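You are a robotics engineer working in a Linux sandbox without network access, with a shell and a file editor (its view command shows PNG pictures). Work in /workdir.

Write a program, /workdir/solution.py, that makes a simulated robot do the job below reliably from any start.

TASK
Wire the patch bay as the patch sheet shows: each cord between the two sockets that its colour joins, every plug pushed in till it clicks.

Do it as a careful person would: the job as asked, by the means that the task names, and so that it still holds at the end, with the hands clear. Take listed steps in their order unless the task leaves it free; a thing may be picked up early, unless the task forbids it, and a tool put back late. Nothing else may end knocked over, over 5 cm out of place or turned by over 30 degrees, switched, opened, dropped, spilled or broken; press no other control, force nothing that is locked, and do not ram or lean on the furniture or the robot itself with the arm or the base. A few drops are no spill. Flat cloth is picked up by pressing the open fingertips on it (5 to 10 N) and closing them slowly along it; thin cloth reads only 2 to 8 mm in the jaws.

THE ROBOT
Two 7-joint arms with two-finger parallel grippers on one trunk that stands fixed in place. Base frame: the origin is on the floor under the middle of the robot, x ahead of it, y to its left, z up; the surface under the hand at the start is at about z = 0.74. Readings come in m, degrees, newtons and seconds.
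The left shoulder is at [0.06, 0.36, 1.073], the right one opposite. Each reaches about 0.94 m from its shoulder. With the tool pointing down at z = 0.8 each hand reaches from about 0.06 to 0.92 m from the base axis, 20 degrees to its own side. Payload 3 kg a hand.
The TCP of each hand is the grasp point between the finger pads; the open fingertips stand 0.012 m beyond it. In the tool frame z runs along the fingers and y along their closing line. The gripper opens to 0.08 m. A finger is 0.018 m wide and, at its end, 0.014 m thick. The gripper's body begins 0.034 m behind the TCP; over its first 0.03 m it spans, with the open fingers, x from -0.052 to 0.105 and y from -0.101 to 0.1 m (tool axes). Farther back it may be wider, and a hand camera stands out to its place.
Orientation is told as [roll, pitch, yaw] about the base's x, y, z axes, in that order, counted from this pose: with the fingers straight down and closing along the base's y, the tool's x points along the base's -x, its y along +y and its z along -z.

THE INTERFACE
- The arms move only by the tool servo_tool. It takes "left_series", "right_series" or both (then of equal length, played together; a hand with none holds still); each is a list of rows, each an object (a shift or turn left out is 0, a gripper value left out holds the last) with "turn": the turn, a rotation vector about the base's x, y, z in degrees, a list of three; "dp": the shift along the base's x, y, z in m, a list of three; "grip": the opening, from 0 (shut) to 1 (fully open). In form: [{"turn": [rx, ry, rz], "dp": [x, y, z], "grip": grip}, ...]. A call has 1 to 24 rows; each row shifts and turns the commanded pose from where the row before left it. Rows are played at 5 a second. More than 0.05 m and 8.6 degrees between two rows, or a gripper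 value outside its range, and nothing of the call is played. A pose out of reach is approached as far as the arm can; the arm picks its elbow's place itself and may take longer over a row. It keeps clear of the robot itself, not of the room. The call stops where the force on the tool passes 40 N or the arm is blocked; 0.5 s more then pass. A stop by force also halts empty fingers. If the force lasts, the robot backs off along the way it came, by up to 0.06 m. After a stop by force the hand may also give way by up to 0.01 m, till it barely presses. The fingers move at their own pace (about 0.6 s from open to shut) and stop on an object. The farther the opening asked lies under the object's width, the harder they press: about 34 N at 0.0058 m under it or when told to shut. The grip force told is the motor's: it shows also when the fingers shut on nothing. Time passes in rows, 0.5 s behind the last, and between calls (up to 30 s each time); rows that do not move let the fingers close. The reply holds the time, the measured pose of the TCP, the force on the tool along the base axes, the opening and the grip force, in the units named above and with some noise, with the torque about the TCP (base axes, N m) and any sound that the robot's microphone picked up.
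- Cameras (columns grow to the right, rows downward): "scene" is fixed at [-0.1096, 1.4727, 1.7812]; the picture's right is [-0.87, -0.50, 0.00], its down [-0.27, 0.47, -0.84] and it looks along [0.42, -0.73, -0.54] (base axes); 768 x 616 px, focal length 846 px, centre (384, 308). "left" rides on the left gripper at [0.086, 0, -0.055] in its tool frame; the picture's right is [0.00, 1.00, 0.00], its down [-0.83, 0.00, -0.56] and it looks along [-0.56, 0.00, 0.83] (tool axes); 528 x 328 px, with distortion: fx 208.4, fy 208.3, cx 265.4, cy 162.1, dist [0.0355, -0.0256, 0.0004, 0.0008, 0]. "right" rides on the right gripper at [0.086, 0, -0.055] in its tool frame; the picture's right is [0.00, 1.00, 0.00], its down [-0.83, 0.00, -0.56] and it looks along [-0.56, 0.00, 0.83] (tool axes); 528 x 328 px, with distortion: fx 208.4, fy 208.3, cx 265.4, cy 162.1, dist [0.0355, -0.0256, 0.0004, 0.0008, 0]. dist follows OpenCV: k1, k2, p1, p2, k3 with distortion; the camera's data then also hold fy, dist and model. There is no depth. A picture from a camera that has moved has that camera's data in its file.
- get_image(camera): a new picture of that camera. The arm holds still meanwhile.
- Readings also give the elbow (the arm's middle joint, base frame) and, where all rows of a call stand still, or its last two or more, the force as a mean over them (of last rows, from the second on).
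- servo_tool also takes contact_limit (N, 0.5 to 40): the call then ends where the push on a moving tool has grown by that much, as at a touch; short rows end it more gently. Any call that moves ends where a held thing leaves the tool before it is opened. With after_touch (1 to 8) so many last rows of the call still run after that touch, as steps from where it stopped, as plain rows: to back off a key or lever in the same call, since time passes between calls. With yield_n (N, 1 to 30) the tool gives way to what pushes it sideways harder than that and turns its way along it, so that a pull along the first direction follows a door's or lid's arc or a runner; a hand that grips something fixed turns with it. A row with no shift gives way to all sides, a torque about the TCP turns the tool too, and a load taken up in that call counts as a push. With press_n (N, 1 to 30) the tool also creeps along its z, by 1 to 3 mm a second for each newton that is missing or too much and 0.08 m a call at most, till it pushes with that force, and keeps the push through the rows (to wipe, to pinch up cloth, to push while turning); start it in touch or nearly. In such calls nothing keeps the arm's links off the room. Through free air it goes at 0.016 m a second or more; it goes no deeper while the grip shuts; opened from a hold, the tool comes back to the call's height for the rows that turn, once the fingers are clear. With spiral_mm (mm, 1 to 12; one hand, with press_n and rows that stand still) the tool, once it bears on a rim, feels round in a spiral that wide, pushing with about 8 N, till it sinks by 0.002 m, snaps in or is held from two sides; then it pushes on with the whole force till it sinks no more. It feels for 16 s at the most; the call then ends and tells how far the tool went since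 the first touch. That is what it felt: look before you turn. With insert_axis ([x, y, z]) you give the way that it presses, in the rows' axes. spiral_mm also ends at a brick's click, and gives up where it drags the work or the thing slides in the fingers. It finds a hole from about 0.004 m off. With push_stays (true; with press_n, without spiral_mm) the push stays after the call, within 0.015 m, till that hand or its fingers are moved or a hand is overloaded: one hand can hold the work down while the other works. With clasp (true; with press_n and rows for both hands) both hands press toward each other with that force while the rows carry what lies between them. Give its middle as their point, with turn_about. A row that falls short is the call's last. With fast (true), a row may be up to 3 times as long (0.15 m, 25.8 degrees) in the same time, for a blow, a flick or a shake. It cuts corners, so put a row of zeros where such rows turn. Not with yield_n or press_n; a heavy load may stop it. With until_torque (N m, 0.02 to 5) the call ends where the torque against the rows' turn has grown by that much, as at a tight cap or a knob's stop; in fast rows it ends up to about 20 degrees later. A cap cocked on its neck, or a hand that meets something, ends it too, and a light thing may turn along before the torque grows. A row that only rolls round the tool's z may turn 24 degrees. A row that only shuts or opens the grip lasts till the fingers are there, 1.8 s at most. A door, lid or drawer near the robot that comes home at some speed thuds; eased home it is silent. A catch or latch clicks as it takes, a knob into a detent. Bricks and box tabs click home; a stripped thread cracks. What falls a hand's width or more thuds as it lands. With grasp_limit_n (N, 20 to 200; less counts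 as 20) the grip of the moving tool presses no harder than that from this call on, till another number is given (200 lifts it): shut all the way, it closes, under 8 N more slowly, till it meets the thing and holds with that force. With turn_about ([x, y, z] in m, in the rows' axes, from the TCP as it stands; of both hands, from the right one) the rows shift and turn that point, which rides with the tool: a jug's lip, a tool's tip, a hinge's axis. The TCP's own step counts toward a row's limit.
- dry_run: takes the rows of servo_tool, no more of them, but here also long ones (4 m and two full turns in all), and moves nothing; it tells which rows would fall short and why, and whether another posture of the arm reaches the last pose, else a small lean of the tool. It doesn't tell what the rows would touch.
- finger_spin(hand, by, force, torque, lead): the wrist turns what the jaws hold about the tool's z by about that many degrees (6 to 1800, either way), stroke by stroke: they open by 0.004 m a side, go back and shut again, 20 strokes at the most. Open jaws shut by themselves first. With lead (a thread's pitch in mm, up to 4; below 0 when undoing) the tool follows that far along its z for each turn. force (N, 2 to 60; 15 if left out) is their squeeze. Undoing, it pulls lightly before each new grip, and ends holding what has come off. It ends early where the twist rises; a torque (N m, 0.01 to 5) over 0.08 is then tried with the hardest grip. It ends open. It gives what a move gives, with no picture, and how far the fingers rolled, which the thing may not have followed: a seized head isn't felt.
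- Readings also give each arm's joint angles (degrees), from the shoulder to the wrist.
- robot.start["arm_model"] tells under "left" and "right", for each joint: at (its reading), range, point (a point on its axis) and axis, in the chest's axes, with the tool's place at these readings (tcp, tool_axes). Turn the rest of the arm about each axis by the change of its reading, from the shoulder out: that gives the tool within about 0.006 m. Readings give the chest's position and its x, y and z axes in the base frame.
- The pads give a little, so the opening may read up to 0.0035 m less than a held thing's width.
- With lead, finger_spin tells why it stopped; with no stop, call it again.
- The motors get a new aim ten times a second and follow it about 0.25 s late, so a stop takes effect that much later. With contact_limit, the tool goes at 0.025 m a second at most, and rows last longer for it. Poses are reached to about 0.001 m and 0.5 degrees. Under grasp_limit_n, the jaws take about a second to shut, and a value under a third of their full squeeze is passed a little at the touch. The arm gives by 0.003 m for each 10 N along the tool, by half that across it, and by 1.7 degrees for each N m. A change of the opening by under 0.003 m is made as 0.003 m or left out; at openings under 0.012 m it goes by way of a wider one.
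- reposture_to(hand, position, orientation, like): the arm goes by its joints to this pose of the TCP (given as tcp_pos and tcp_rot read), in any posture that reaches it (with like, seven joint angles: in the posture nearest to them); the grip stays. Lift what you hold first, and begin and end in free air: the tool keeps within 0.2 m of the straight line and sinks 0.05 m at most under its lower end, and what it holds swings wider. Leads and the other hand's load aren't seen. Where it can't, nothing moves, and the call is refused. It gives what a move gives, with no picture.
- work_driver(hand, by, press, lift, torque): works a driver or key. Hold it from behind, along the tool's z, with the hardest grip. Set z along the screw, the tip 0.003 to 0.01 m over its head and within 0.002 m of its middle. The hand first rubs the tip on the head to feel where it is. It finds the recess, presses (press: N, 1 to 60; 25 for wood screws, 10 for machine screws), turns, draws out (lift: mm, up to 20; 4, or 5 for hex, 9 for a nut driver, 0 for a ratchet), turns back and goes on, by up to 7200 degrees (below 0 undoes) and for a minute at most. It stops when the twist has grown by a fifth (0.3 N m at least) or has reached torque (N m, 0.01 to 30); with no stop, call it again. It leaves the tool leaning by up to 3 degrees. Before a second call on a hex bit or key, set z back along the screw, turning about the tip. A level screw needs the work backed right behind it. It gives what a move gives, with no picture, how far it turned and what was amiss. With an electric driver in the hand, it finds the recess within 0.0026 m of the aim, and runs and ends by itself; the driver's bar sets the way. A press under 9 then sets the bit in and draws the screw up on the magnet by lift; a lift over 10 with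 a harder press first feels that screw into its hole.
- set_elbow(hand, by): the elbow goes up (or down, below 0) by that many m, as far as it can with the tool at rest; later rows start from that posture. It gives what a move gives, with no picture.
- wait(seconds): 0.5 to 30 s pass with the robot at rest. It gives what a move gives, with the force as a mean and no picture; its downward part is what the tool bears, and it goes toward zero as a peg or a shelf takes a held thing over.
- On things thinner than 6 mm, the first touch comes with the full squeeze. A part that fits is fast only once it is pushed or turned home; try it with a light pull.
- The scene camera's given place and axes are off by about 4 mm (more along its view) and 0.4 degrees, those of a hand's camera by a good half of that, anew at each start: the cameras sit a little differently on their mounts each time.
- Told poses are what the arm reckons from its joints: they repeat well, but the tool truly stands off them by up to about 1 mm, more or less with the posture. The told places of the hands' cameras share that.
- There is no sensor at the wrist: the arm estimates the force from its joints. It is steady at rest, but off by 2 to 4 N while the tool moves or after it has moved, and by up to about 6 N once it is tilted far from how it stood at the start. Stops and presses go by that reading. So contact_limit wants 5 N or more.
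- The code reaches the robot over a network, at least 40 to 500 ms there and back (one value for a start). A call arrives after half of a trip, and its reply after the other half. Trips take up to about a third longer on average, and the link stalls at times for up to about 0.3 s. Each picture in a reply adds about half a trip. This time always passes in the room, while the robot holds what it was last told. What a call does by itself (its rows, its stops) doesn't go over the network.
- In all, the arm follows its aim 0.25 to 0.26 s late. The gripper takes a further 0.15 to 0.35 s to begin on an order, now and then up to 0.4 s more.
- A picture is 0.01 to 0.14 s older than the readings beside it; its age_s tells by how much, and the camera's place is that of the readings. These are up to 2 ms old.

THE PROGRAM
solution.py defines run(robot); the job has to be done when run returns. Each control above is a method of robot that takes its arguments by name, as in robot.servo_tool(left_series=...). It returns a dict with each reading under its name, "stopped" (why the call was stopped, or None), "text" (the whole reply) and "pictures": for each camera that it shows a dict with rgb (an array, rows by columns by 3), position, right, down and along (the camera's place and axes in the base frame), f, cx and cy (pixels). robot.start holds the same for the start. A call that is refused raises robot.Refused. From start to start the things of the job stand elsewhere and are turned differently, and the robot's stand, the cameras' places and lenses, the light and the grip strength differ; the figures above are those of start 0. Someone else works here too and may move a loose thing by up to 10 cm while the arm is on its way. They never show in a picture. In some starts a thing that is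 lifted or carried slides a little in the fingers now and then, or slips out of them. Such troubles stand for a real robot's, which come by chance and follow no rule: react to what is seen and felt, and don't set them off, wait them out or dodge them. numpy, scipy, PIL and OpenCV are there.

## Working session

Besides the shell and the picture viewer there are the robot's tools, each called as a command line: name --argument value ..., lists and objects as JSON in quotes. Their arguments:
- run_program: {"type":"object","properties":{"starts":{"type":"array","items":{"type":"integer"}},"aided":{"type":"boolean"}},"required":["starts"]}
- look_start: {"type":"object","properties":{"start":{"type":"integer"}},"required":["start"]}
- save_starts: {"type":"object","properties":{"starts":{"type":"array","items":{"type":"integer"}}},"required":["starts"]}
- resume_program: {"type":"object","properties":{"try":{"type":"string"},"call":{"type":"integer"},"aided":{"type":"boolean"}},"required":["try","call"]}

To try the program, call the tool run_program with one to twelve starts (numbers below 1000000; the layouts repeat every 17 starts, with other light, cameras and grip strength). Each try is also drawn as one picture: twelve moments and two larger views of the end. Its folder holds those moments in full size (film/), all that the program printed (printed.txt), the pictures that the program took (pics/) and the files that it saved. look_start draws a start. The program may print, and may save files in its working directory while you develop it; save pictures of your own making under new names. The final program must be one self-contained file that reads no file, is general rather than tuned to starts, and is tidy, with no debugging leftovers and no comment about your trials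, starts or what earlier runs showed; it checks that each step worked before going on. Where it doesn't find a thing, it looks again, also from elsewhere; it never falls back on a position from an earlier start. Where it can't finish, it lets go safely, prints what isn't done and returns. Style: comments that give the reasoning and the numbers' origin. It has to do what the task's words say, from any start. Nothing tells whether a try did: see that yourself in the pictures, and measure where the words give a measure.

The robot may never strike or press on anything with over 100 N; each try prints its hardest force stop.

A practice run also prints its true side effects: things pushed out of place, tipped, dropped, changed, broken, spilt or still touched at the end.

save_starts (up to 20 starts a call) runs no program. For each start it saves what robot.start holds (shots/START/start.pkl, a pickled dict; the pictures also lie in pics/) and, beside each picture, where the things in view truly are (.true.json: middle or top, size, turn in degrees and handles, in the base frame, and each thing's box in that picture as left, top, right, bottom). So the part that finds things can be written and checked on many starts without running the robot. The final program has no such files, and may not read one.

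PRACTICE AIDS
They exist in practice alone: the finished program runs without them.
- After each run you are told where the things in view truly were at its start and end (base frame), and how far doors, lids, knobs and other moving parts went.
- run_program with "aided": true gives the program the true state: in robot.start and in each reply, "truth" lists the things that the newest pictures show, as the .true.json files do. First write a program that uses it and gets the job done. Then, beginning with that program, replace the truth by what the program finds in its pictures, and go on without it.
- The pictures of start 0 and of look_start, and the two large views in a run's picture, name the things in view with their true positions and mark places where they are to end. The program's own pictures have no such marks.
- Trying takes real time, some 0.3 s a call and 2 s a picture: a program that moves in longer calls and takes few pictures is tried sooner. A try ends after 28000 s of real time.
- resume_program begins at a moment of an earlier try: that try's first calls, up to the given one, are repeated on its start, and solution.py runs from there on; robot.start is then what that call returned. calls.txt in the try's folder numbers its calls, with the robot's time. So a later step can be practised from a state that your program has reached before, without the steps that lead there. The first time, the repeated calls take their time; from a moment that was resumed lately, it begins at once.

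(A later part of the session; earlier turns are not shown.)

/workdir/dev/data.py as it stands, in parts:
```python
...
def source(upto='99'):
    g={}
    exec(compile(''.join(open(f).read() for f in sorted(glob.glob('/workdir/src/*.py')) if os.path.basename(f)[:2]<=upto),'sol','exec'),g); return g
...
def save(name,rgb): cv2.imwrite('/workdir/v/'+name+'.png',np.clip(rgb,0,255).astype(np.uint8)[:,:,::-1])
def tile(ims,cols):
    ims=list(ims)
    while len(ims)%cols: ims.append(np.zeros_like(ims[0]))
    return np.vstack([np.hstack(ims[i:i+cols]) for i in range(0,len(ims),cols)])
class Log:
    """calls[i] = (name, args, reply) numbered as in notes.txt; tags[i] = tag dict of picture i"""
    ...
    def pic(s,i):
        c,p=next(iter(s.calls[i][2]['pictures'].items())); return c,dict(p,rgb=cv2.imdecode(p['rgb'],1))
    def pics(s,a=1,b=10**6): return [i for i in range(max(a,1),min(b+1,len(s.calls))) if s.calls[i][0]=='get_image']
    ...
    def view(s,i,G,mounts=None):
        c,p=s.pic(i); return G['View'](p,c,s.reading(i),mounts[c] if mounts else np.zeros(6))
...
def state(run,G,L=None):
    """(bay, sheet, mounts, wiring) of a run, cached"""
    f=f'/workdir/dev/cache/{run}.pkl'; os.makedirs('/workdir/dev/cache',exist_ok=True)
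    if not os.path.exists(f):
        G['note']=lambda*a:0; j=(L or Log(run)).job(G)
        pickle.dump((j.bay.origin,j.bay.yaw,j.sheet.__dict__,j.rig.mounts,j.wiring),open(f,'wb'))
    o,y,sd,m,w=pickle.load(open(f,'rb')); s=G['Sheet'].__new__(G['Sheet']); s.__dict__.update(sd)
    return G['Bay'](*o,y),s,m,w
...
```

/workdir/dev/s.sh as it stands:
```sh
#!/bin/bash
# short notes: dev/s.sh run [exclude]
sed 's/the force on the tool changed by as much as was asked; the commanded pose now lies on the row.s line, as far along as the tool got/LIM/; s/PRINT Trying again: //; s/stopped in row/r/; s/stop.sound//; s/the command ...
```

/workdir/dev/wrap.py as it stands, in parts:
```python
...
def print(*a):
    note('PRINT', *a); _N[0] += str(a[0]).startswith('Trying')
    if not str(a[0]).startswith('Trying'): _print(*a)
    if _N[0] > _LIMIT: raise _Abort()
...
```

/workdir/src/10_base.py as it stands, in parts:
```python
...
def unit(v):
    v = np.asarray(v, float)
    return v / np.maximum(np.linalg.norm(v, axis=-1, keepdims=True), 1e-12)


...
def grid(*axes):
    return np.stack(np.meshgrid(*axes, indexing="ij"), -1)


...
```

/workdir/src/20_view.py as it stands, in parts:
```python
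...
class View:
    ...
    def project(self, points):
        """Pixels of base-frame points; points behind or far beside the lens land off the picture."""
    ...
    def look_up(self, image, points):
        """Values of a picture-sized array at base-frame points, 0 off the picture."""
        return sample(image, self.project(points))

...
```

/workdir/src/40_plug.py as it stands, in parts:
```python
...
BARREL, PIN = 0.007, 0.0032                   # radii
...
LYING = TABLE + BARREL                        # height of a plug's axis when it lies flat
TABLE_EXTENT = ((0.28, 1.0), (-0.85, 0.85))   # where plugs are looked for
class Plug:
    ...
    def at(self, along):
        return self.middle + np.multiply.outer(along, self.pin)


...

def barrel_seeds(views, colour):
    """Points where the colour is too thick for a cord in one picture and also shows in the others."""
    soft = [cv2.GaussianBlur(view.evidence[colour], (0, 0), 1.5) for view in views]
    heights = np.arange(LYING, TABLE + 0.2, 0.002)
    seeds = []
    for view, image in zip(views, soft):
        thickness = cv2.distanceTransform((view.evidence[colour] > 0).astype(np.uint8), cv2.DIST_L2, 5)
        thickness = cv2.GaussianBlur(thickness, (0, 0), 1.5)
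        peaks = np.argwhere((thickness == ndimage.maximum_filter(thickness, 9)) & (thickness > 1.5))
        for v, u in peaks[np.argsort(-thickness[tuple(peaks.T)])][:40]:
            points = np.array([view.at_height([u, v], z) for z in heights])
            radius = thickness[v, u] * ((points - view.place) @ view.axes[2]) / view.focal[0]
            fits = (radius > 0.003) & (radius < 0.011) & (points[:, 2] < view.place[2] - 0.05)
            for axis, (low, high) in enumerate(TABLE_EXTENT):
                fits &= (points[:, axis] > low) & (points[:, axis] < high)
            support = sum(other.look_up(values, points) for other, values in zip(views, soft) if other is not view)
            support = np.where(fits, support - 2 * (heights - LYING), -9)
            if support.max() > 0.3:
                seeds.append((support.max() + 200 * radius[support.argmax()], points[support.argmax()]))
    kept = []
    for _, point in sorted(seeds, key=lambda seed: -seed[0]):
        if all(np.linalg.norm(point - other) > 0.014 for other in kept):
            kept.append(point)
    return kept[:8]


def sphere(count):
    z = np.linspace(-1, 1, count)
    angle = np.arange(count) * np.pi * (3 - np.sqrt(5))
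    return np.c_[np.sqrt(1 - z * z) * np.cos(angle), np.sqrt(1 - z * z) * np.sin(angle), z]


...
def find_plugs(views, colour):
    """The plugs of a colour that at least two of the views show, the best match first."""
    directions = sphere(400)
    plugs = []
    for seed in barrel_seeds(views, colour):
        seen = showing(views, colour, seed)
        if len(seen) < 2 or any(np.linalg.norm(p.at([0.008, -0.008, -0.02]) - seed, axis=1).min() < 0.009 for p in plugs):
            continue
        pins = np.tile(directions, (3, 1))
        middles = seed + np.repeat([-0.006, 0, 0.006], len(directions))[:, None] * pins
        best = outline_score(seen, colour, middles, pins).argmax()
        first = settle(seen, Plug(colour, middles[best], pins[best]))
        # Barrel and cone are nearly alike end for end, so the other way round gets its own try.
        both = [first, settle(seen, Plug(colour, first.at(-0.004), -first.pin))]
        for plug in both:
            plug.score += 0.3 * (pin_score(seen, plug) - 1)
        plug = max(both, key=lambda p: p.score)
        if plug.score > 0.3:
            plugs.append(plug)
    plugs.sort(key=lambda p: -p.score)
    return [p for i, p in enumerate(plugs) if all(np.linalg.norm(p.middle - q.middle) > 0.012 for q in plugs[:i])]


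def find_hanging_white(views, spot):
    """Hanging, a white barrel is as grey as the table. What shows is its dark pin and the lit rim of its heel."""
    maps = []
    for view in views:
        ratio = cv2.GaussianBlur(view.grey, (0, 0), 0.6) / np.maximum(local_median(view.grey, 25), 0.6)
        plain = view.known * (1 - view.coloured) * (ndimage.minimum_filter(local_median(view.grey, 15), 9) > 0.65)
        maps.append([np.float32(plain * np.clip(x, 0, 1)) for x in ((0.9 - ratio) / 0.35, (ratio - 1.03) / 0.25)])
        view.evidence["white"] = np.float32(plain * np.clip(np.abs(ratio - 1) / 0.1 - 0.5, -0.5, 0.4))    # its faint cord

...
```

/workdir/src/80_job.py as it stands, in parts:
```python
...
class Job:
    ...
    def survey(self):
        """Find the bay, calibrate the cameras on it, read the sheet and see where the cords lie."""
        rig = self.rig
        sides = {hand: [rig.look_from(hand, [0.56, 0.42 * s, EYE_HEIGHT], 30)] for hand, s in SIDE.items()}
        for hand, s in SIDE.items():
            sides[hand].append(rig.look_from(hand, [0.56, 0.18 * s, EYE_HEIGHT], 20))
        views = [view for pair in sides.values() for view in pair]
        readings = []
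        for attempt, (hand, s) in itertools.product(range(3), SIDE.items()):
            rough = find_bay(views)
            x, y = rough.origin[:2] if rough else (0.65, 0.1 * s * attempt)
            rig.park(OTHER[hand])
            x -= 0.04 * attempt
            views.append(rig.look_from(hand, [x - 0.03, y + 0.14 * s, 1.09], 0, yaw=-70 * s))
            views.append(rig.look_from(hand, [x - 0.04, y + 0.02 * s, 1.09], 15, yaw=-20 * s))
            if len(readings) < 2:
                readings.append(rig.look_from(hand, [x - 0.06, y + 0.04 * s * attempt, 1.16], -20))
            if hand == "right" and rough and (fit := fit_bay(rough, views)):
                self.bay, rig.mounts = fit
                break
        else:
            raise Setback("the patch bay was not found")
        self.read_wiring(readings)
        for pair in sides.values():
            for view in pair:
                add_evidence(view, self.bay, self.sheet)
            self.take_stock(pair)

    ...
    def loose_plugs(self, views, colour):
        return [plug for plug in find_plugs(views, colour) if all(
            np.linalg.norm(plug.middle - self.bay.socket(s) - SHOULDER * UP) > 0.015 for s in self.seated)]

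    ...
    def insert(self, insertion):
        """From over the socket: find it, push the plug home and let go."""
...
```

```bash
cd /workdir; W=260 dev/s.sh 023_start66 | sed -n 1,40p; echo; W=200 dev/s.sh 023_start64 | sed -n 1,14p
```

```text
#32 t49 pick green (0.834, 0.819) [0.518 0.310 0.747] left [-28.5 0 -0] 90 0.028 6 False False
#50 t83 take right [170.4 50.2 -10.0] -66 0.021 3.32
#76 t150 take left [57.5 69.5 13.9] -58 0.021 2.85
#89 t198 plan green (0, 3) left 67.5 -58 False 1.35
#94 t208 push 0 -046 (-1.5, 0.3, 2.7) r 18 (left hand): LIM snap
#101 t236 plan green (1, 5) right 165 -66 False 1.3
#137 t289 ease [-10.0 0.500 -18.0]
#142 t299 push 0 -0.0025 (1.1, -0.2, 0.4) r 19 (right hand): LIM snap
#151 t324 pick blue (0.856, 0.851) [0.416 -0.086 0.747] right [19.1 20.0 -0] 70 0.028 6 False False
#169 t356 take left [-170.9 73.6 -20.9] -66 0.025 4.58
#185 t405 stray left [0.400 0.149 0.929 -179.9 19.8 0.200] ([0.400 0.149 0.950 -178.0 2.9 0], [0.365 0.149 1.2 -178.0 -14.0 0], [0.348 0.098 1.2 -215.0 -14.0 0]) [114.0 27.8 -90.1 137.0 -140.3 -30.0 -4.1]
#185 t405 the left arm's joints would throw it off its way.
#185 t405 stray left [0.400 0.149 0.929 -179.9 19.8 0.200] ([0.400 0.149 0.950 -178.0 2.9 0], [0.356 0.149 1.2 -178.0 -14.0 0], [0.335 0.052 1.2 -177.9 -14.0 0]) [114.0 27.8 -90.1 137.0 -140.3 -30.0 -4.1]
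#185 t405 the left arm's joints would throw it off its way.
#185 t405 stray left [0.400 0.149 0.929 -179.9 19.8 0.200] ([0.400 0.149 0.950 -178.0 2.9 0], [0.360 0.149 1.2 -178.0 -14.0 0], [0.340 0.081 1.2 -200.8 -14.0 0]) [114.0 27.8 -90.1 137.0 -140.3 -30.0 -4.1]
#185 t405 the left arm's joints would throw it off its way.
#185 t405 stray left [0.400 0.149 0.929 -179.9 19.8 0.200] ([0.400 0.149 0.950 -178.0 2.9 0], [0.358 0.149 1.2 -170.9 -14.0 0], [0.338 0.034 1.2 -163.8 -14.0 0]) [114.0 27.8 -90.1 137.0 -140.3 -30.0 -4.1]
#185 t405 the left arm's joints would throw it off its way.
#190 t418 elbow left 0.060 [46.8 27.2 -19.6 122.3 -163.5 -33.1 15.4] [24.5 5.8 6.7 156.2 -1.6 18.1 -147.1] 042
#190 t418 swing left [46.8 27.2 -19.6 122.3 -163.5 -33.1 15.4] [24.5 5.8 6.7 156.2 -1.6 18.1 -147.1]
#200 t435 pick blue (0.866, 0.835) [0.383 0.141 0.747] left [-181.2 -24.0 0] -66 0.028 0.845 False False
#221 t487 take right [-66.2 41.9 -25.5] -66 0.021 6.14
#232 t535 plan blue (0, 4) right -60 -66 True 2.17
#244 t550 ease [-1.9 -0.200 -15.5]
#249 t560 push 0 -046 (1.8, -1.1, 2.1) r 19 (right hand): LIM snap
#255 t587 plan blue (1, 1) left -158 -65.9 False 1.63
#260 t597 push 0 -0.002 (-0.2, -2, 0.5) r 18 (left hand): LIM snap
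#270 t622 pick white (0.898, 0.896) [0.411 0.469 0.747] left [-163.2 -24.0 0] -66 0.028 1.06 False False
#290 t662 take right [-75.0 68.9 0.042] -66 0.019 3.02
#303 t714 plan white (0, 5) right -67.5 -66 True 2.08
#312 t727 push 0 0.0085 (-0.4, -1.3, 0.5) r 12 (right hand): LIM 
#317 t734 push 1 0.0055 (1.3, -2.4, 1.1) r 13 (right hand): LIM 
#322 t755 press 30 r 2 (right hand): it sank and bears again, or is held from two sides;  [0.004 -0.006 -0.023 3.0 2.7 0.100] snap
#328 t786 plan white (1, 7) left -165 -66.1 False 1.07
#333 t796 push 0 -0.0018 (0.5, -1.7, 2.4) r 19 (left hand): LIM snap
#342 t819 pick yellow (0.79, 0.771) [0.487 -0.405 0.747] right [199.6 -24.0 0] -66 0.028 0.858 False False
#361 t859 take left [93.3 67.6 3.6] -66 0.016 3.46
#372 t910 plan yellow (0, 1) left 75 -66 True 2.08
#377 t916 ease [1.0 -0.100 -16.7]
#382 t925 push 0 054 (1.4, -1.4, 0.9) r 16 (left hand): LIM 

#30 t48 pick green (0.881, 0.88) [0.405 0.281 0.747] right [159.8 -16.0 0] -74 0.028 1.2 False False
#50 t87 take left [44.4 45.1 13.8] -66 0.020 5.92
#57 t101 the green plug slipped out of the left hand.
#60 t111    r 1 (left hand): the force on the tool passed its limit at 40 N (the readings are from after the stop);  thud, thud
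#62 t116    None thud, thud
#64 t120 the green plug slipped out of the right hand.
#123 t220 no loose green plug was found.
#179 t306 no loose green plug was found.
#234 t400 no loose green plug was found.
#289 t491 no loose green plug was found.
#344 t586 no loose green plug was found.
#400 t675 no loose green plug was found.
#455 t767 no loose green plug was found.
#511 t861 no loose green plug was found.
```

```bash
cd /workdir; cat dev/lv.py; cat dev/fall.sh; cat dev/jt.py; ls dev; ls runs | tail -30
```

```text
# lv.py run i,j,k|a-b cols [scale]
from data import *
L=Log(sys.argv[1]); idx=[]
for t in sys.argv[2].split(','):
    idx+=L.pics(*map(int,t.split('-'))) if '-' in t else [min(L.pics(),key=lambda i:abs(i-int(t)+0.1))]
k=float(sys.argv[4]) if len(sys.argv)>4 else 1; ims=[]
for i in idx:
    c,p=L.pic(i); im=p['rgb']
    if c=='scene':
        q=(np.array([float(os.environ.get("X",0.62)),L.reading(i)['left_tcp_pos'][1]*0+float(os.environ.get('Y',0)),float(os.environ.get("Z",0.85))])-p['position']); u=p['cx']+p['f']*q@p['right']/(q@p['along']); v=p['cy']+p['f']*q@p['down']/(q@p['along'])
        z=p['f']/(q@p['along'])*0.75/528
        im=cv2.warpAffine(im,np.array([[z,0,u-264*z],[0,z,v-164*z]]),(528,328),flags=cv2.WARP_INVERSE_MAP|cv2.INTER_CUBIC)
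    im=np.clip(im*(135/np.percentile(im,60)),0,255).astype(np.uint8) if np.percentile(im,60)<110 and np.percentile(im,60)>60 else im
    im=cv2.resize(im,None,fx=k,fy=k,interpolation=cv2.INTER_CUBIC if k>1 else cv2.INTER_AREA)
    cv2.putText(im,f"{i} {c} {L.tags.get(i,{}).get('tag','')}",(5,18),0,0.6,(255,255,0),2); ims.append(im)
save('m',tile(ims,int(sys.argv[3])))
#!/bin/bash
cd /workdir; export OMP_NUM_THREADS=1
(timeout 570 python dev/fake.py "$@" 0 1 2 3 4 5 6 7 8 > /tmp/a.txt 2>&1 & timeout 570 python dev/fake.py "$@" 9 10 11 12 13 14 15 16 > /tmp/b.txt 2>&1; wait); cat /tmp/a.txt /tmp/b.txt > /tmp/ab.txt
"""joint trace: python dev/jt.py run from to hand"""
from data import *
G=source(); L=Log(sys.argv[1]); h=sys.argv[4]
last=None
for i in range(int(sys.argv[2]),int(sys.argv[3])+1):
    n,a,r=L.calls[i]
    if h+'_tcp_pos' not in r: continue
    p=G['as_pose'](h,*G['tool_pose'](r,h)); q=np.array(r[h+'_joint angles'])
    if last is not None and np.abs(q-last).max()<1: continue
    last=q; print(i,n[:9],p[:3].round(3),p[3:].round().astype(int),q.round().astype(int),np.round(r[h+'_wrist_force'],0))
a1.py
a2.py
a3.py
a4.py
a5.py
b1.py
b2.py
build.sh
cache
cache.py
camu.py
cases9.pkl
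caught.py
data.py
e1.py
e2.py
e3.py
e4.py
e5.py
e6.py
exp_hand.py
fake.py
fall.sh
fit017_17.pkl
fit017_18.pkl
fit017_19.pkl
fit017_20.pkl
fit017_21.pkl
fit017_22.pkl
fit017_23.pkl
fit017_24.pkl
fit017_25.pkl
fit017_26.pkl
fit017_27.pkl
fit017_28.pkl
fits.pkl
gaps.py
h1.py
h2.py
h3.py
h4.py
hb.py
hs.py
jt.py
k1.py
k2.py
k3.py
kin.pkl
lay.pkl
lib0.py
looks.py
lv.py
mkcases.py
mkres.py
mont.py
n.sh
o1.py
o10.py
o11.py
o2.py
o3.py
o4.py
o5.py
o6.py
o7.py
o8.py
o9.py
r1.py
r2.py
s.sh
snap.py
stock.pkl
t1.py
t10.py
t11.py
t12.py
t13.py
t2.py
t3.py
t4.py
t5.py
t6.py
t7.py
t8.py
t9.py
tk.py
w1.py
w2.py
w3.py
w4.py
w5.py
whites.pkl
whites.py
wrap.py
wrap_extra.txt
wtest.py
x1.py
z1.py
z2.py
z3.py
020_start36
020_start37
020_start38
020_start39
020_start40
021_start41
021_start42
021_start43
021_start44
021_start45
021_start46
021_start47
021_start48
021_start49
021_start50
021_start51
021_start54
022_start44
023_start52
023_start53
023_start55
023_start56
023_start57
023_start58
023_start59
023_start61
023_start63
023_start64
023_start65
023_start66
```

```bash
cd /workdir; W=200 dev/s.sh 023_start61 "peck|grip|hanging \(|push|plan|ease" | cut -c1-190; python dev/lv.py 023_start61 434,436,438,440,453,456 2 1.4
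```

```text
#30 t44 pick green (0.857, 0.849) [0.447 0.115 0.747] right [181.7 -16.0 0] -74 0.028 0.945 False False
#34 t55 close 0.825 [-0.722 -1.3 0] 0.303
#49 t82 take left [60.0 72.6 -15.4] -66 0.021 2.72
#97 t208 pick blue (0.799, 0.794) [0.571 -0.324 0.747] right [-7.5 -20.0 -0] 110 0.021 14.8 False True
#99 t214 close 0.739 [0.951 1.3 0] 1.07
#101 t217    r 7 (right hand): the force on the tool passed its limit at 40 N (the readings are from after the stop);  None
#101 t217 down [-0.001 0 -0 0.196 0.100 0.200]
#114 t241 take left [-163.7 72.2 1.3] -74 0.029 1.98
#145 t314 take right [-90.6 60.3 -17.5] -66 0.018 2.37
#194 t446 pick white (0.906, 0.884) [0.577 0.399 0.747] left [-189.7 -24.0 0] -66 0.028 0.452 False False
#197 t456 close 0.668 [1.6 -0.382 0] 0.511
#215 t486 the white plug was not seen hanging still.
#235 t540 take right [-97.0 69.4 -7.6] -66 0.020 2.98
#297 t695 pick yellow (0.773, 0.745) [0.435 -0.379 0.747] right [171.7 -24.0 0] -66 0.028 0.675 False False
#300 t704 close 0.735 [0.373 -1.0 -0] 0.155
#316 t732 take left [97.7 65.2 8.5] -66 0.018 3.13
#368 t871 pick red (0.733, 0.692) [0.674 0.338 0.747] left [-173.8 -24.0 0] -66 0.028 0.165 False False
#371 t879 close 0.809 [0.987 0.084 -0] 0.191
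#389 t912 take right [157.8 73.7 -7.5] -74 0.031 2.42
#440 t1046 pick orange (0.648) [0.499 -0.315 0.747] right [36.0 20.0 -0] 70 0.028 6.93 False False
#442 t1050 close 0.555 [1.7 1.5 0] 0.722
#444 t1053    r 6 (right hand): LIM None
#444 t1053 down [0.001 0 0.013 0.102 -0.100 -0.300]
#444 t1053 the fingers met something on their way to the orange plug.
#456 t1073 pick orange (0.623) [0.501 -0.322 0.791] left [50.3 17.2 -12.6] 110 0.028 6.3 False False
#460 t1084 close 0.479 [-2.1 -8.4 0] 11.3
#464 t1089 the left hand missed the orange plug.
#490 t1136 pick orange (0.643) [0.511 -0.333 0.747] right [238.6 -16.0 -0] -74 0.028 6.47 False False
#490 t1136 stray right [0.629 -0.326 1.0 -0.100 27.8 -0.100] ([0.517 -0.323 1.0 238.6 -16.0 -0], [0.517 -0.323 0.809 238.6 -16.0 -0]) [-5.4 24.1 10.0 89.1 -1.9 94.9 5.2]
#490 t1136 the right arm's joints would throw it off its way.
#555 t1239 pick orange (0.562) [0.535 -0.284 0.755] right [-76.4 18.9 -0] 110 0.028 7.49 False False
#558 t1247 close 0.229 [0.350 1.6 -0] 19.9
#558 t1247 the orange plug is no longer where it was.
#568 t1266 pick orange (0.624) [0.505 -0.318 0.792] left [45.0 41.6 -15.0] 90 0.028 9.05 False False
#572 t1276 close 0.446 [0.817 1.2 0] 7.07
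#572 t1276 the orange plug is no longer where it was.
#615 t1344 pick orange (0.628) [0.501 -0.332 0.793] right [225.2 -47.6 18.9] -74 0.028 8.17 False False
#618 t1353 close 0.039 [-4.2 -1.7 -0] 1.67
#618 t1353 the orange plug is no longer where it was.
#629 t1376 pick orange (0.634) [0.509 -0.314 0.790] left [50.7 26.8 -11.6] 110 0.028 14.3 False False
#633 t1386 close 0.412 [-3.6 -9.7 -0] 4.26
#633 t1386 the orange plug is no longer where it was.
#661 t1435 pick orange (0.596) [0.508 -0.302 0.791] right [20.6 34.9 10.6] 110 0.028 12.4 False False
#663 t1439 close 0.504 [-4.1 -13.6 -0] 25.9
#663 t1439 there is no room to take the orange plug.
#673 t1456 pick orange (0.616) [0.510 -0.313 0.791] right [44.4 48.0 -15.0] 90 0.028 19.6 False False
#675 t1461 close 0.429 [0.740 -0.363 -0] 2.53
#675 t1461 the orange plug is no longer where it was.
#741 t1558 pick orange (0.56) [0.535 -0.284 0.754] right [-77.7 38.6 -0] 90 0.028 12.5 False False
#744 t1565 close 0.184 [1.1 2.8 0] 24.6
#744 t1565 the orange plug is no longer where it was.
#754 t1585 there is no room to take a orange plug.
#781 t1630 pick orange (0.595) [0.508 -0.302 0.791] right [20.4 35.3 10.5] 110 0.028 20.4 False False
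#783 t1633 close 0.488 [-3.6 -12.4 -0] 25.5
#783 t1633 there is no room to take the orange plug.
#783 t1633 real 2509 s
```

View /workdir/v/m.png

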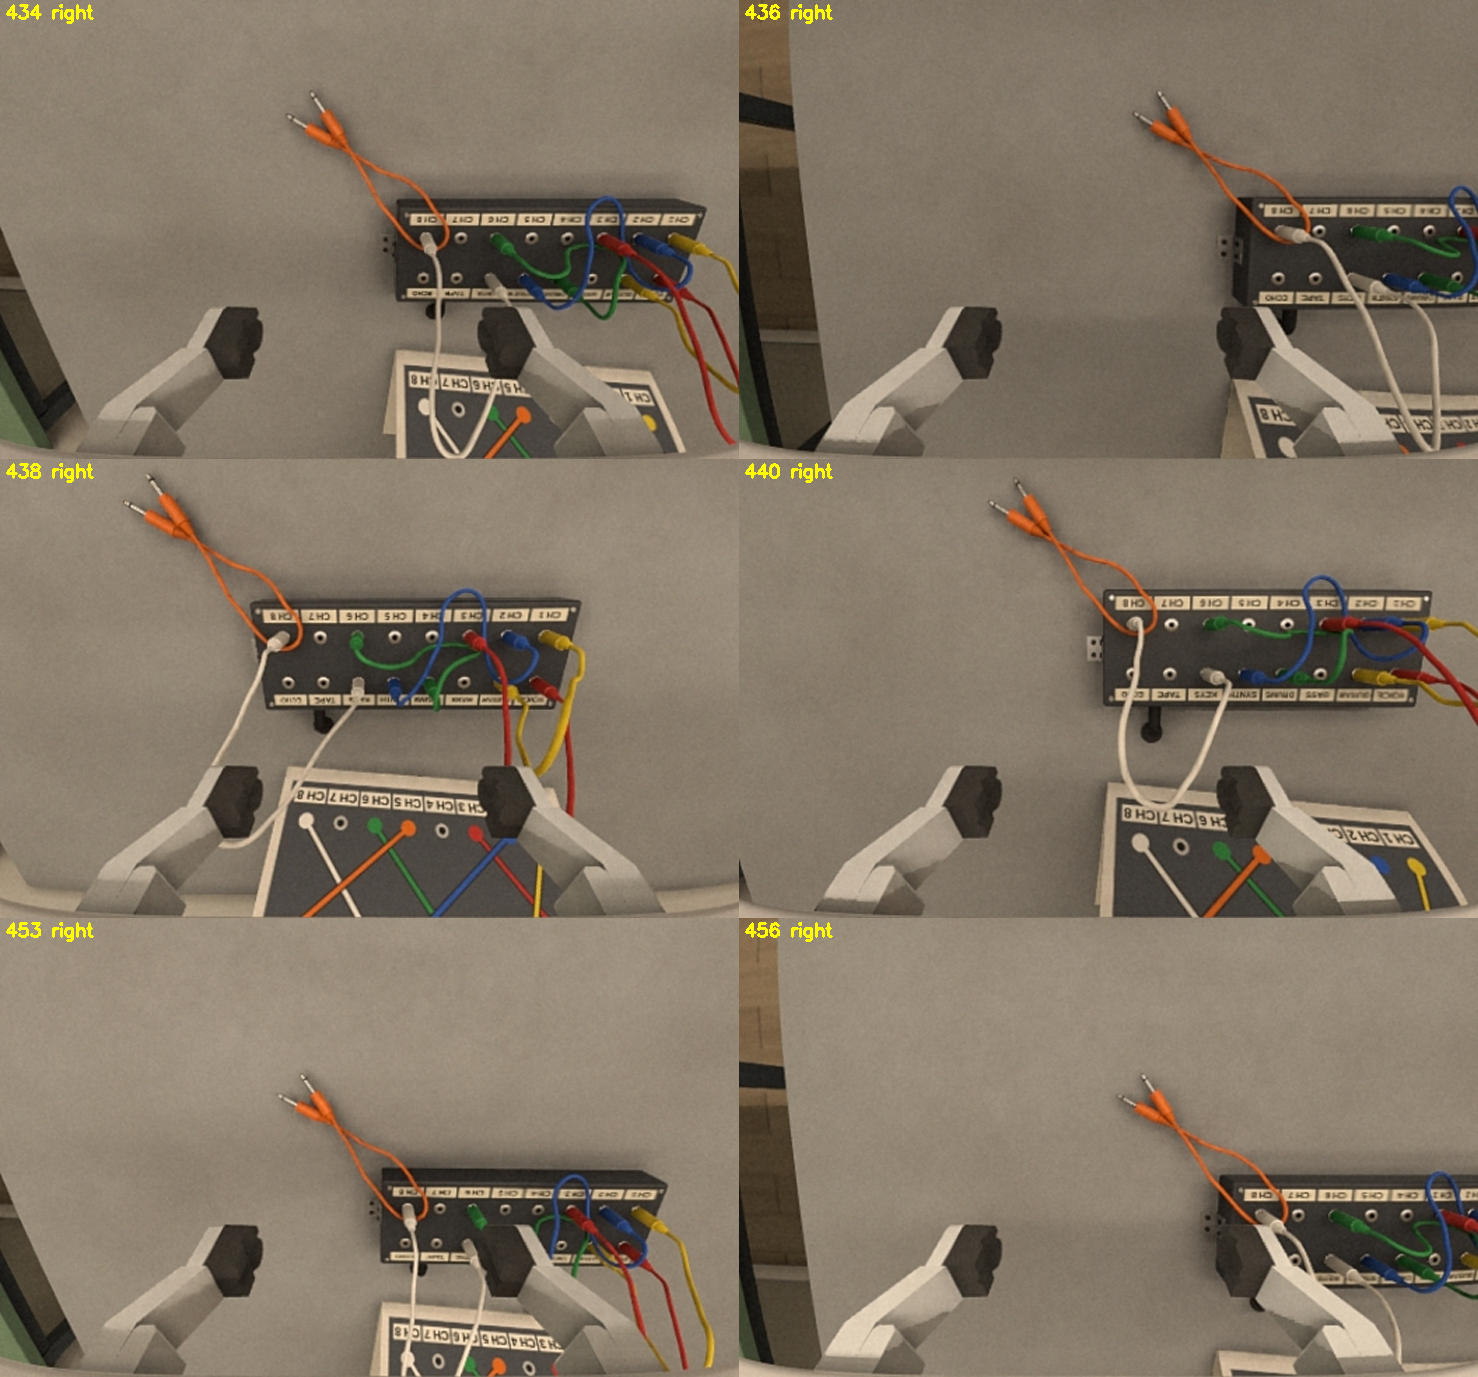

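```bash
cd /workdir; cat > dev/vtest.py <<'EOF'
# vtest.py run colour i,j[,k] ... : seeds and plugs found
from data import *
import time
G=source(); G['note']=lambda*a:0
run,colour=sys.argv[1:3]; L=Log(run); bay,sheet,mounts,_=state(run,G,L); ims=[]
for grp in sys.argv[3:]:
    views=[L.view(int(i),G,mounts) for i in grp.split(',')]
    for v in views: G['add_evidence'](v,bay,sheet)
    t=time.time()
    print(grp,'seeds',[s.round(3).tolist() for s in G['barrel_seeds'](views,colour)])
    P=G['find_plugs'](views,colour)
    for p in P: print('   ',p.middle.round(4),p.pin.round(2),round(p.score,2))
    print('    %.1f s'%(time.time()-t))
    for v,i in zip(views[:2],grp.split(',')):
        rgb=L.pic(int(i))[1]['rgb']; c=v.project(np.array([float(x) for x in os.environ['C'].split(',')]))
        c=np.asarray(c).ravel()[:2]; k=5; R=36
        im=cv2.warpAffine(rgb,np.array([[1/k,0,c[0]-R],[0,1/k,c[1]-R]]),(2*R*k,2*R*k),flags=cv2.WARP_INVERSE_MAP|cv2.INTER_CUBIC)
        for p in P[:4]:
            q=(np.asarray(v.project(p.at(np.array([-0.028,0.016,0.045]))))[:,:2]-c+R)*k
            cv2.polylines(im,[q[:2].astype(np.int32)],False,(0,0,255),1); cv2.polylines(im,[q[1:].astype(np.int32)],False,(0,255,0),1)
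            cv2.putText(im,'%.2f'%p.score,tuple(int(x) for x in q[2]),0,0.45,(255,255,0),1)
        cv2.putText(im,i,(5,15),0,0.5,(255,255,0),1); ims.append(im)
save('m',tile(ims,4))
EOF
cat src/20_view.py | sed -n 1,86p; python - <<'EOF'
import sys; sys.path.insert(0,'dev')
from data import *
L=Log('023_start61'); print(L.pics(430,783)); L=Log('021_start43'); print(L.pics(440,580))
EOF
W=200 dev/s.sh 021_start43 "peck|grip|hanging \(|push|plan|ease" | cut -c1-190 | tail -42
```

```text
# ---------------------------------------------------------------------------
# Pictures
# ---------------------------------------------------------------------------

class View:
    """One picture of a hand camera, with its lens, its place and the hand's pose."""

    def __init__(self, picture, hand, reading, mount):
        self.hand = hand
        self.rgb = np.asarray(picture["rgb"], np.float32)
        self.focal = np.array([picture["f"], picture.get("fy", picture["f"])])
        self.centre = np.array([picture["cx"], picture["cy"]])
        self.dist = np.array(picture.get("dist", np.zeros(5)), float)
        u, _, vt = np.linalg.svd(np.array([picture[k] for k in ("right", "down", "along")], float))
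        self.told = np.array(picture["position"], float), u @ vt
        self.tcp, self.tool = tool_pose(reading, hand)
        self.opening = reading[hand + "_gripper_width"]
        self.remount(mount)
        self.free = self._unhidden()

    def remount(self, mount):
        """Correct the told camera pose by a shift (m) and a turn (rad) in the camera's axes."""
        place, axes = self.told
        self.place = place + mount[:3] @ axes
        self.axes = Rotation.from_rotvec(mount[3:]).as_matrix() @ axes

    def project(self, points):
        """Pixels of base-frame points; points behind or far beside the lens land off the picture."""
        p = (np.asarray(points) - self.place) @ self.axes.T
        depth = np.maximum(p[..., 2], 1e-4)
        x, y = p[..., 0] / depth, p[..., 1] / depth
        r2 = np.minimum(x * x + y * y, 2.6)       # the polynomial folds back past the corners
        k1, k2, p1, p2, k3 = self.dist
        gain = 1 + r2 * (k1 + r2 * (k2 + r2 * k3))
        bent = np.stack([x * gain + 2 * p1 * x * y + p2 * (r2 + 2 * x * x),
                         y * gain + p1 * (r2 + 2 * y * y) + 2 * p2 * x * y], -1)
        return np.clip(bent * self.focal + self.centre, -3000, 3000)

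    def rays(self, pixels):
        lens = np.array([[self.focal[0], 0, self.centre[0]], [0, self.focal[1], self.centre[1]], [0, 0, 1]])
        pixels = np.asarray(pixels, float)
        flat = cv2.undistortPoints(pixels.reshape(-1, 1, 2), lens, self.dist)[:, 0]
        return unit(np.c_[flat, np.ones(len(flat))] @ self.axes).reshape(*pixels.shape[:-1], 3)

    def at_height(self, pixels, z):
        rays = self.rays(pixels)
        return self.place + rays * ((z - self.place[2]) / np.minimum(rays[..., 2:], -1e-3))

    def on_plane(self, frame, axis, level=0.0):
        """For every pixel: where it looks at the plane on which a frame's coordinate `axis` is `level`, in that frame."""
        rows, columns = self.free.shape
        rays = self.rays(grid(np.arange(columns), np.arange(rows)).swapaxes(0, 1)) @ frame.axes
        eye = frame.local(self.place)
        reach = (level - eye[axis]) / (rays[..., axis] + 1e-12)
        return eye + rays * np.where(reach > 0, reach, 1e3)[..., None]

    def look_up(self, image, points):
        """Values of a picture-sized array at base-frame points, 0 off the picture."""
        return sample(image, self.project(points))

    def _unhidden(self):
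        """1 where the hand's own fingers and palm do not cover the picture."""
        mask = np.ones(self.rgb.shape[:2], np.uint8)
        for sign in (1, -1):
            for near, far in zip(FINGER_SECTIONS, FINGER_SECTIONS[1:]):
                corners = [(x, sign * (self.opening / 2 + y), z) for z, half, inner, outer in (near, far)
                           for x in (-half, half) for y in (inner, outer)]
                pixels = self.project(self.tcp + np.array(corners) @ self.tool.T)
                cv2.fillConvexPoly(mask, cv2.convexHull(np.round(pixels).astype(np.int32)), 0)
        mask[-8:] = 0
        return cv2.erode(mask, np.ones((5, 5), np.uint8)).astype(np.float32)


def sample(image, pixels):
    flat = pixels.reshape(-1, 2).astype(np.float32)
    padded = np.pad(flat, ((0, -len(flat) % 512), (0, 0))).reshape(-1, 512, 2)    # remap wants a 2-D map
    values = cv2.remap(image, padded, None, cv2.INTER_LINEAR).reshape(-1, *image.shape[2:])
    return values[:len(flat)].reshape(*pixels.shape[:-1], *image.shape[2:])


# A finger's cross-sections from tip to root: z, half width, inner and outer y beyond half the opening.
FINGER_SECTIONS = [(0.012, 0.009, 0.0, 0.0145), (-0.007, 0.009, 0.0, 0.015),
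                   (-0.009, 0.009, 0.007, 0.016), (-0.026, 0.0105, 0.012, 0.027),
                   (-0.045, 0.0105, 0.012, 0.027)]
[432, 434, 436, 438, 440, 442, 451, 453, 456, 460, 464, 472, 474, 476, 478, 480, 483, 485, 488, 490, 495, 497, 499, 501, 503, 506, 508, 511, 513, 515, 517, 519, 521, 524, 526, 529, 531, 533, 535, 538, 540, 544, 546, 548, 550, 553, 555, 558, 564, 566, 568, 572, 578, 580, 582, 585, 587, 590, 592, 595, 597, 599, 601, 603, 605, 608, 610, 613, 615, 618, 624, 626, 629, 633, 639, 641, 643, 645, 647, 650, 652, 655, 657, 659, 661, 663, 669, 671, 673, 675, 681, 683, 685, 687, 689, 692, 694, 697, 699, 701, 703, 705, 707, 710, 712, 715, 717, 719, 721, 724, 726, 730, 732, 734, 736, 739, 741, 744, 750, 752, 754, 759, 761, 763, 765, 767, 770, 772, 775, 777, 779, 781, 783]
[446, 448, 451, 453, 457, 464, 465, 467, 468, 481, 482, 495, 496, 498, 499, 506, 508, 523, 524, 526, 527, 539, 540, 542, 543, 557, 559, 562, 566, 570, 579, 580]
#387 t992 the fingers met something on their way to the red plug.
#399 t1013 pick red (0.682) [0.423 0.159 0.747] left [-241.4 -24.0 0] -66 0.028 7.23 False
#402 t1022 close 0.686 [1.4 -3.2 0] 0.14
#404 t1026    r 6 (left hand): LIM None
#404 t1026 down [0.001 -0 0.012 0.445 0.200 -0.100]
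#404 t1026 the fingers met something on their way to the red plug.
#416 t1048 pick red (0.668) [0.445 0.170 0.747] right [96.4 0 0] -90 0.021 24 False
#420 t1059 close 0.661 [-3.0 2.4 -0] 3.62
#422 t1063    r 6 (right hand): LIM None
#422 t1063 down [0 0 0.014 0.232 -0.200 0.199]
#422 t1063 the fingers met something on their way to the red plug.
#434 t1084 pick red (0.681) [0.445 0.170 0.747] left [-83.5 -20.0 -0] 110 0.021 22.2 False
#436 t1089 close 0.622 [-0.361 0.441 0] 4.42
#439 t1094    r 6 (left hand): LIM None
#439 t1094 down [0 0 0.010 -0.145 0 0]
#439 t1094 the fingers met something on their way to the red plug.
#451 t1113 pick red (0.75, 0.748) [0.421 0.158 0.747] left [-56.7 -0 -0] 90 0.014 18.3 True
#453 t1118 close 0.739 [-0.133 0.707 0] 0.127
#455 t1121    r 7 (left hand): LIM None
#455 t1121 down [0 -0 0.004 0.108 -0.100 0]
#468 t1143 the red plug was not seen hanging still.
#483 t1186    r 5 (left hand): the force on the tool passed its limit at 42 N (the readings are from after the stop);  None
#483 t1186 short right [0.448 -0.079 0.933 84.4 -24.8 0.400] [0.493 -0.085 0.935 110.0 -25.0 0] [114.2 -17.1 -83.3 150.4 11.3 17.8 -65.7]
#499 t1224 take right [176.4 72.8 11.9] -74 0.021 2.42
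#508 t1244 stray right [0.458 0.034 0.852 175.9 72.8 11.4] ([0.449 -0.040 0.886 205.4 65.4 5.7], [0.440 -0.115 0.920 195.0 58.0 0]) [122.7 60.4 -64.3 128.7 -53.6 27.2 -41.2]
#509 t1246 elbow right 0.104 [83.9 32.6 -23.5 125.7 -87.2 59.2 -28.6] [46.2 31.3 16.1 125.8 -98.8 76.5 -29.4] 0.0018
#510 t1248 the right arm's joints would throw it off its way.
#512 t1262    r 6 (left hand): LIM None
#527 t1292 the red plug was not seen hanging still.
#543 t1333 the red plug was not seen hanging still.
#562 t1377 pick red (0.842, 0.743) [0.428 -0.123 0.747] left [-242.8 -16.0 0] -74 0.028 2.77 False
#566 t1391 close 0.78 [-0.303 -0.288 0] 0.494
#583 t1426 take right [151.6 67.3 -31.2] -66 0.021 5.39
#628 t1560 pick orange (0.771, 0.712) [0.634 -0.357 0.747] right [180.0 -24.0 0] -66 0.028 1.56 False
#631 t1569 close 0.701 [-2.4 -0.344 0] 0.064
#647 t1601 take left [-158.4 73.4 6.9] -74 0.031 2.21
#656 t1629    r 9 (left hand): the held thing left the tool;  None
#656 t1629 short right [0.460 -0.150 1.1 -75.2 66.2 -0.300] [0.460 -0.150 1.1 -75.0 66.0 0] [-7.7 -8.0 12.1 138.9 66.4 83.2 48.0]
#670 t1659 take left [-156.0 73.3 9.4] -74 0.031 2.27
#730 t1817 examine False () ()
#732 t1821 PRINT All cords are wired.
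#732 t1821 real 3560 s
```

```bash
cd /workdir; C=0.505,-0.32,0.747 python dev/vtest.py 023_start61 orange 434,436 438,440 453,456 488,490 566,568 613,615; cp v/m.png v/m1.png; python - <<'EOF'
import sys; sys.path.insert(0,'dev')
from data import *
L=Log('021_start43'); print(L.pics(370,452))
EOF
```

```text
434,436 seeds [[0.544, -0.283, 0.757], [0.622, -0.179, 0.799], [0.624, -0.23, 0.791], [0.634, -0.219, 0.795], [0.606, -0.243, 0.783], [0.596, -0.192, 0.787]]
    [ 0.6232 -0.1834  0.809 ] [ 0.19 -0.37  0.91] 0.34
    [ 0.6235 -0.2285  0.7911] [0.7  0.64 0.32] 0.31
    0.2 s
438,440 seeds [[0.492, -0.32, 0.747], [0.542, -0.285, 0.751], [0.637, -0.182, 0.793], [0.63, -0.223, 0.791], [0.636, -0.183, 0.813], [0.597, -0.192, 0.787]]
    [ 0.4994 -0.315   0.747 ] [-0.81 -0.59  0.  ] 0.65
    [ 0.6374 -0.1829  0.7912] [-0.02  0.13 -0.99] 0.31
    0.2 s
453,456 seeds [[0.513, -0.318, 0.779], [0.541, -0.285, 0.753], [0.629, -0.227, 0.791], [0.62, -0.177, 0.791], [0.592, -0.196, 0.785], [0.609, -0.242, 0.783], [0.631, -0.182, 0.803]]
    [ 0.5018 -0.3221  0.7911] [-0.57 -0.57  0.6 ] 0.62
    [ 0.6278 -0.1825  0.8039] [-0.2  -0.43  0.88] 0.44
    [ 0.6195 -0.2345  0.7849] [0.79 0.6  0.13] 0.31
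    0.2 s
488,490 seeds [[0.508, -0.34, 0.747], [0.541, -0.285, 0.751], [0.622, -0.179, 0.799], [0.631, -0.223, 0.793], [0.591, -0.198, 0.785], [0.615, -0.238, 0.785], [0.633, -0.183, 0.807]]
    [ 0.5117 -0.3331  0.747 ] [-0.52 -0.85 -0.  ] 0.64
    [ 0.6292 -0.2226  0.7922] [0.65 0.68 0.33] 0.43
    [ 0.6289 -0.1825  0.8074] [-0.07 -0.34  0.94] 0.35
    0.2 s
566,568 seeds [[0.516, -0.316, 0.775], [0.54, -0.286, 0.753], [0.625, -0.228, 0.791], [0.592, -0.197, 0.785], [0.621, -0.177, 0.793], [0.611, -0.24, 0.787]]
    [ 0.5059 -0.3182  0.7925] [-0.53 -0.53  0.66] 0.62
    [ 0.6284 -0.1745  0.7839] [ 0.7   0.32 -0.64] 0.34
    [ 0.62   -0.2323  0.7893] [0.72 0.63 0.29] 0.3
    0.2 s
613,615 seeds [[0.506, -0.316, 0.779], [0.543, -0.282, 0.753], [0.612, -0.24, 0.785], [0.621, -0.18, 0.799], [0.63, -0.224, 0.793], [0.593, -0.195, 0.787]]
    [ 0.5012 -0.3321  0.7931] [-0.53 -0.66  0.53] 0.63
    [ 0.6282 -0.1735  0.7875] [ 0.6   0.43 -0.67] 0.42
    [ 0.6126 -0.2392  0.7851] [-0.73 -0.62 -0.28] 0.4
    [ 0.5927 -0.1949  0.7824] [0.74 0.65 0.18] 0.32
    0.2 s
[370, 379, 381, 383, 385, 395, 397, 399, 402, 412, 414, 416, 420, 430, 432, 434, 436, 446, 448, 451]
```

View /workdir/v/m1.png

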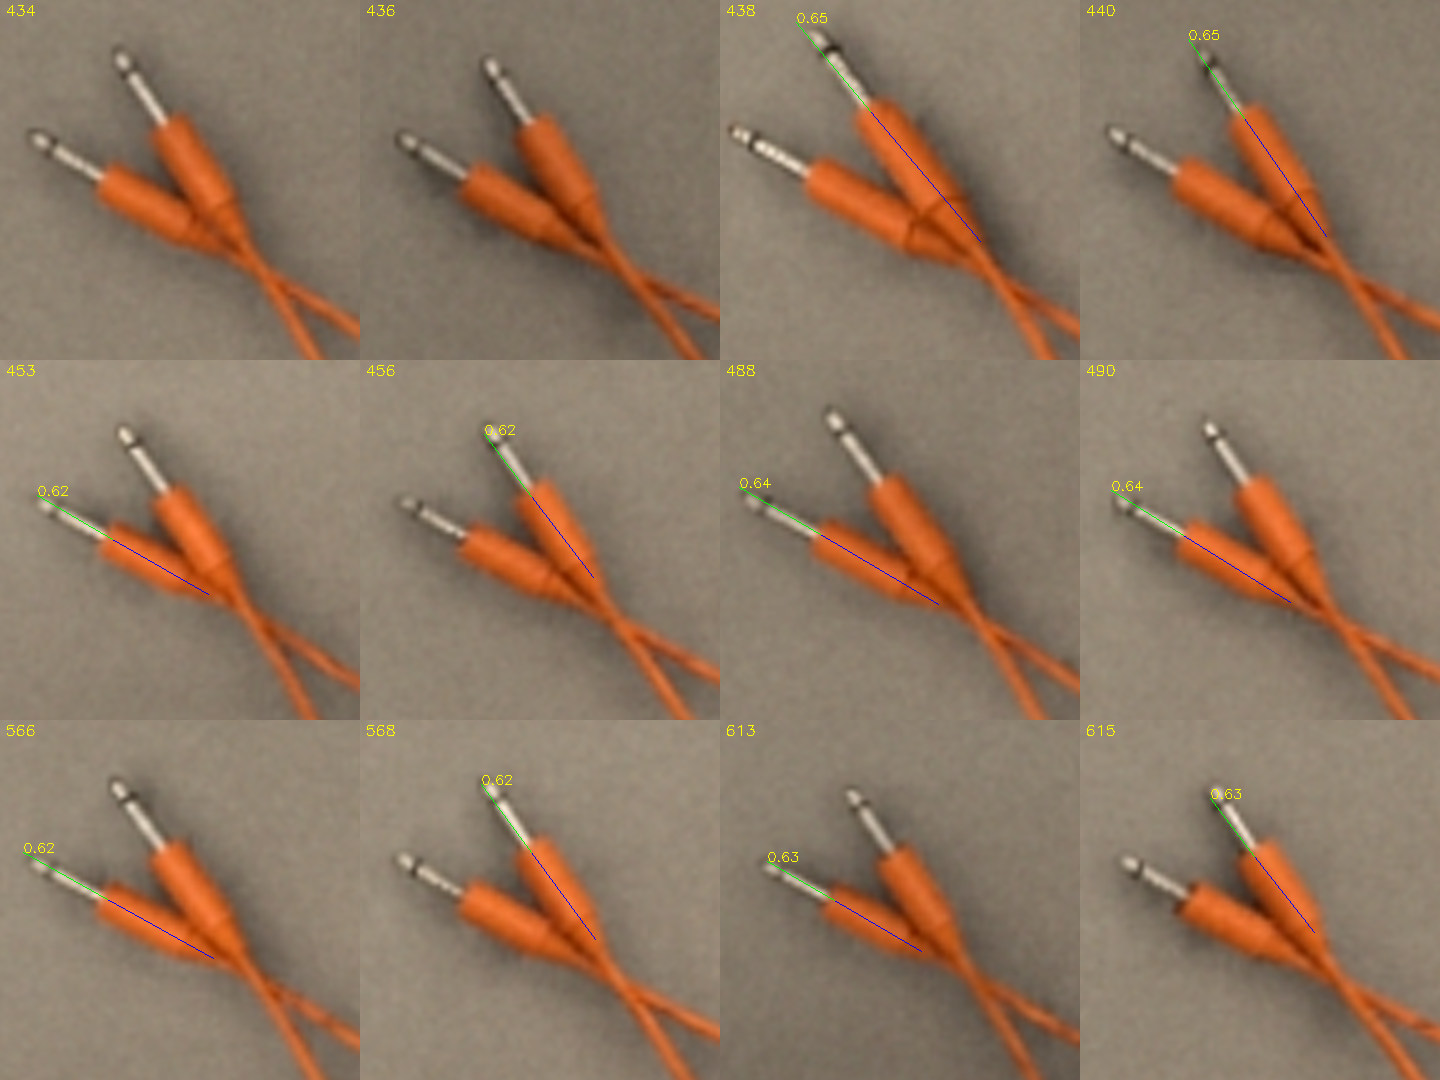

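```bash
cd /workdir; cp -r src old/src_pre024 2>/dev/null; python - <<'EOF'
import re
p='src/40_plug.py'; s=open(p).read()
old=s[s.index("    kept = []\n    for _, point in sorted(seeds"):s.index("def sphere(count):")]
new='''    return thinned([point for _, point in sorted(seeds, key=lambda seed: -seed[0])])


def lying_seeds(views, colour):
    """The same at the table's level only, which also serves where two plugs touch and make one patch of colour."""
    points = grid(*[np.arange(low, high, 0.002) for low, high in TABLE_EXTENT], [LYING])[:, :, 0]
    shown = np.all([view.look_up(view.evidence[colour], points) > 0 for view in views], 0)
    radius = 0.002 * cv2.distanceTransform(shown.astype(np.uint8), cv2.DIST_L2, 5)
    thick = radius > 0.8 * BARREL
    return thinned(points[thick][np.argsort(np.abs(radius[thick] - BARREL))])


def thinned(points):
    """The first eight that lie a barrel's width apart."""
    kept = []
    for point in points:
        if len(kept) < 8 and all(np.linalg.norm(point - other) > 2 * BARREL for other in kept):
            kept.append(point)
    return kept


'''
s=s.replace(old,new)
s=s.replace("    for seed in barrel_seeds(views, colour):\n","    for seed in barrel_seeds(views, colour) + lying_seeds(views, colour):\n")
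old=s[s.index("    plugs.sort(key=lambda p: -p.score)\n    return [p for i"):s.index("def find_hanging_white")]
new='''    # One plug in the first picture and its twin in the second make a ghost in the air. So a line of sight shows only
    # one plug, and one that lies on the table has the better claim to it.
    kept = []
    for plug in sorted(plugs, key=lambda p: 0.1 * (p.middle[2] > LYING + BARREL) - p.score):
        if all(np.linalg.norm(np.cross(unit(other.middle - view.place), plug.middle - view.place)) > 0.009
               for other in kept for view in views):
            kept.append(plug)
    return sorted(kept, key=lambda p: -p.score)


'''
s=s.replace(old,new)
open(p,'w').write(s)
EOF
C=0.505,-0.32,0.747 python dev/vtest.py 023_start61 orange 434,436 438,440 453,456 488,490 566,568 613,615 | grep -v seeds;  C=0.43,0.165,0.747 python dev/vtest.py 021_start43 red 381,383 397,399 414,416 432,434 448,451 | grep -v seeds
```

```text
    [ 0.5128 -0.3325  0.747 ] [-0.54 -0.84 -0.  ] 0.62
    [ 0.4997 -0.3152  0.747 ] [-0.8  -0.61  0.  ] 0.6
    [ 0.6232 -0.1834  0.809 ] [ 0.19 -0.37  0.91] 0.34
    [ 0.6235 -0.2285  0.7911] [0.7  0.64 0.32] 0.31
    0.3 s
    [ 0.5124 -0.3325  0.747 ] [-0.53 -0.84  0.  ] 0.72
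    [ 0.4994 -0.315   0.747 ] [-0.81 -0.59  0.  ] 0.65
    [ 0.6374 -0.1829  0.7912] [-0.02  0.13 -0.99] 0.31
    0.4 s
    [ 0.5    -0.3152  0.747 ] [-0.79 -0.61  0.  ] 0.59
    [ 0.512  -0.3332  0.747 ] [-0.52 -0.85  0.  ] 0.58
    [ 0.6278 -0.1825  0.8039] [-0.2  -0.43  0.88] 0.44
    [ 0.6195 -0.2345  0.7849] [0.79 0.6  0.13] 0.31
    0.4 s
    [ 0.5117 -0.3331  0.747 ] [-0.52 -0.85 -0.  ] 0.64
    [ 0.4996 -0.3149  0.747 ] [-0.79 -0.61  0.  ] 0.59
    [ 0.6292 -0.2226  0.7922] [0.65 0.68 0.33] 0.43
    [ 0.6289 -0.1825  0.8074] [-0.07 -0.34  0.94] 0.35
    0.4 s
    [ 0.5117 -0.3334  0.747 ] [-0.52 -0.85  0.  ] 0.62
    [ 0.4998 -0.315   0.747 ] [-0.8 -0.6  0. ] 0.59
    [ 0.6284 -0.1745  0.7839] [ 0.7   0.32 -0.64] 0.34
    [ 0.62   -0.2323  0.7893] [0.72 0.63 0.29] 0.3
    0.5 s
    [ 0.5119 -0.333   0.747 ] [-0.53 -0.85 -0.  ] 0.6
    [ 0.5    -0.3144  0.747 ] [-0.79 -0.61  0.  ] 0.59
    [ 0.6282 -0.1735  0.7875] [ 0.6   0.43 -0.67] 0.42
    [ 0.6126 -0.2392  0.7851] [-0.73 -0.62 -0.28] 0.4
    [ 0.5927 -0.1949  0.7824] [0.74 0.65 0.18] 0.32
    0.5 s
    [0.4447 0.1694 0.747 ] [-0.09  1.    0.  ] 0.68
    [0.4232 0.1594 0.747 ] [-0.46  0.89  0.  ] 0.68
    0.4 s
    [0.4237 0.1591 0.747 ] [-0.48  0.88 -0.  ] 0.68
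    [0.4451 0.1691 0.747 ] [-0.09  1.    0.  ] 0.68
    0.4 s
    [0.4453 0.1703 0.747 ] [-0.11  0.99  0.  ] 0.67
    [0.4238 0.1596 0.747 ] [-0.46  0.89 -0.  ] 0.65
    0.4 s
    [0.4238 0.1592 0.747 ] [-0.49  0.87 -0.  ] 0.7
    [0.4451 0.1703 0.747 ] [-0.11  0.99  0.  ] 0.68
    0.4 s
    [0.4217 0.1584 0.747 ] [-0.55  0.84  0.  ] 0.75
    [0.4449 0.1703 0.747 ] [-0.1   0.99  0.  ] 0.75
    0.4 s
```

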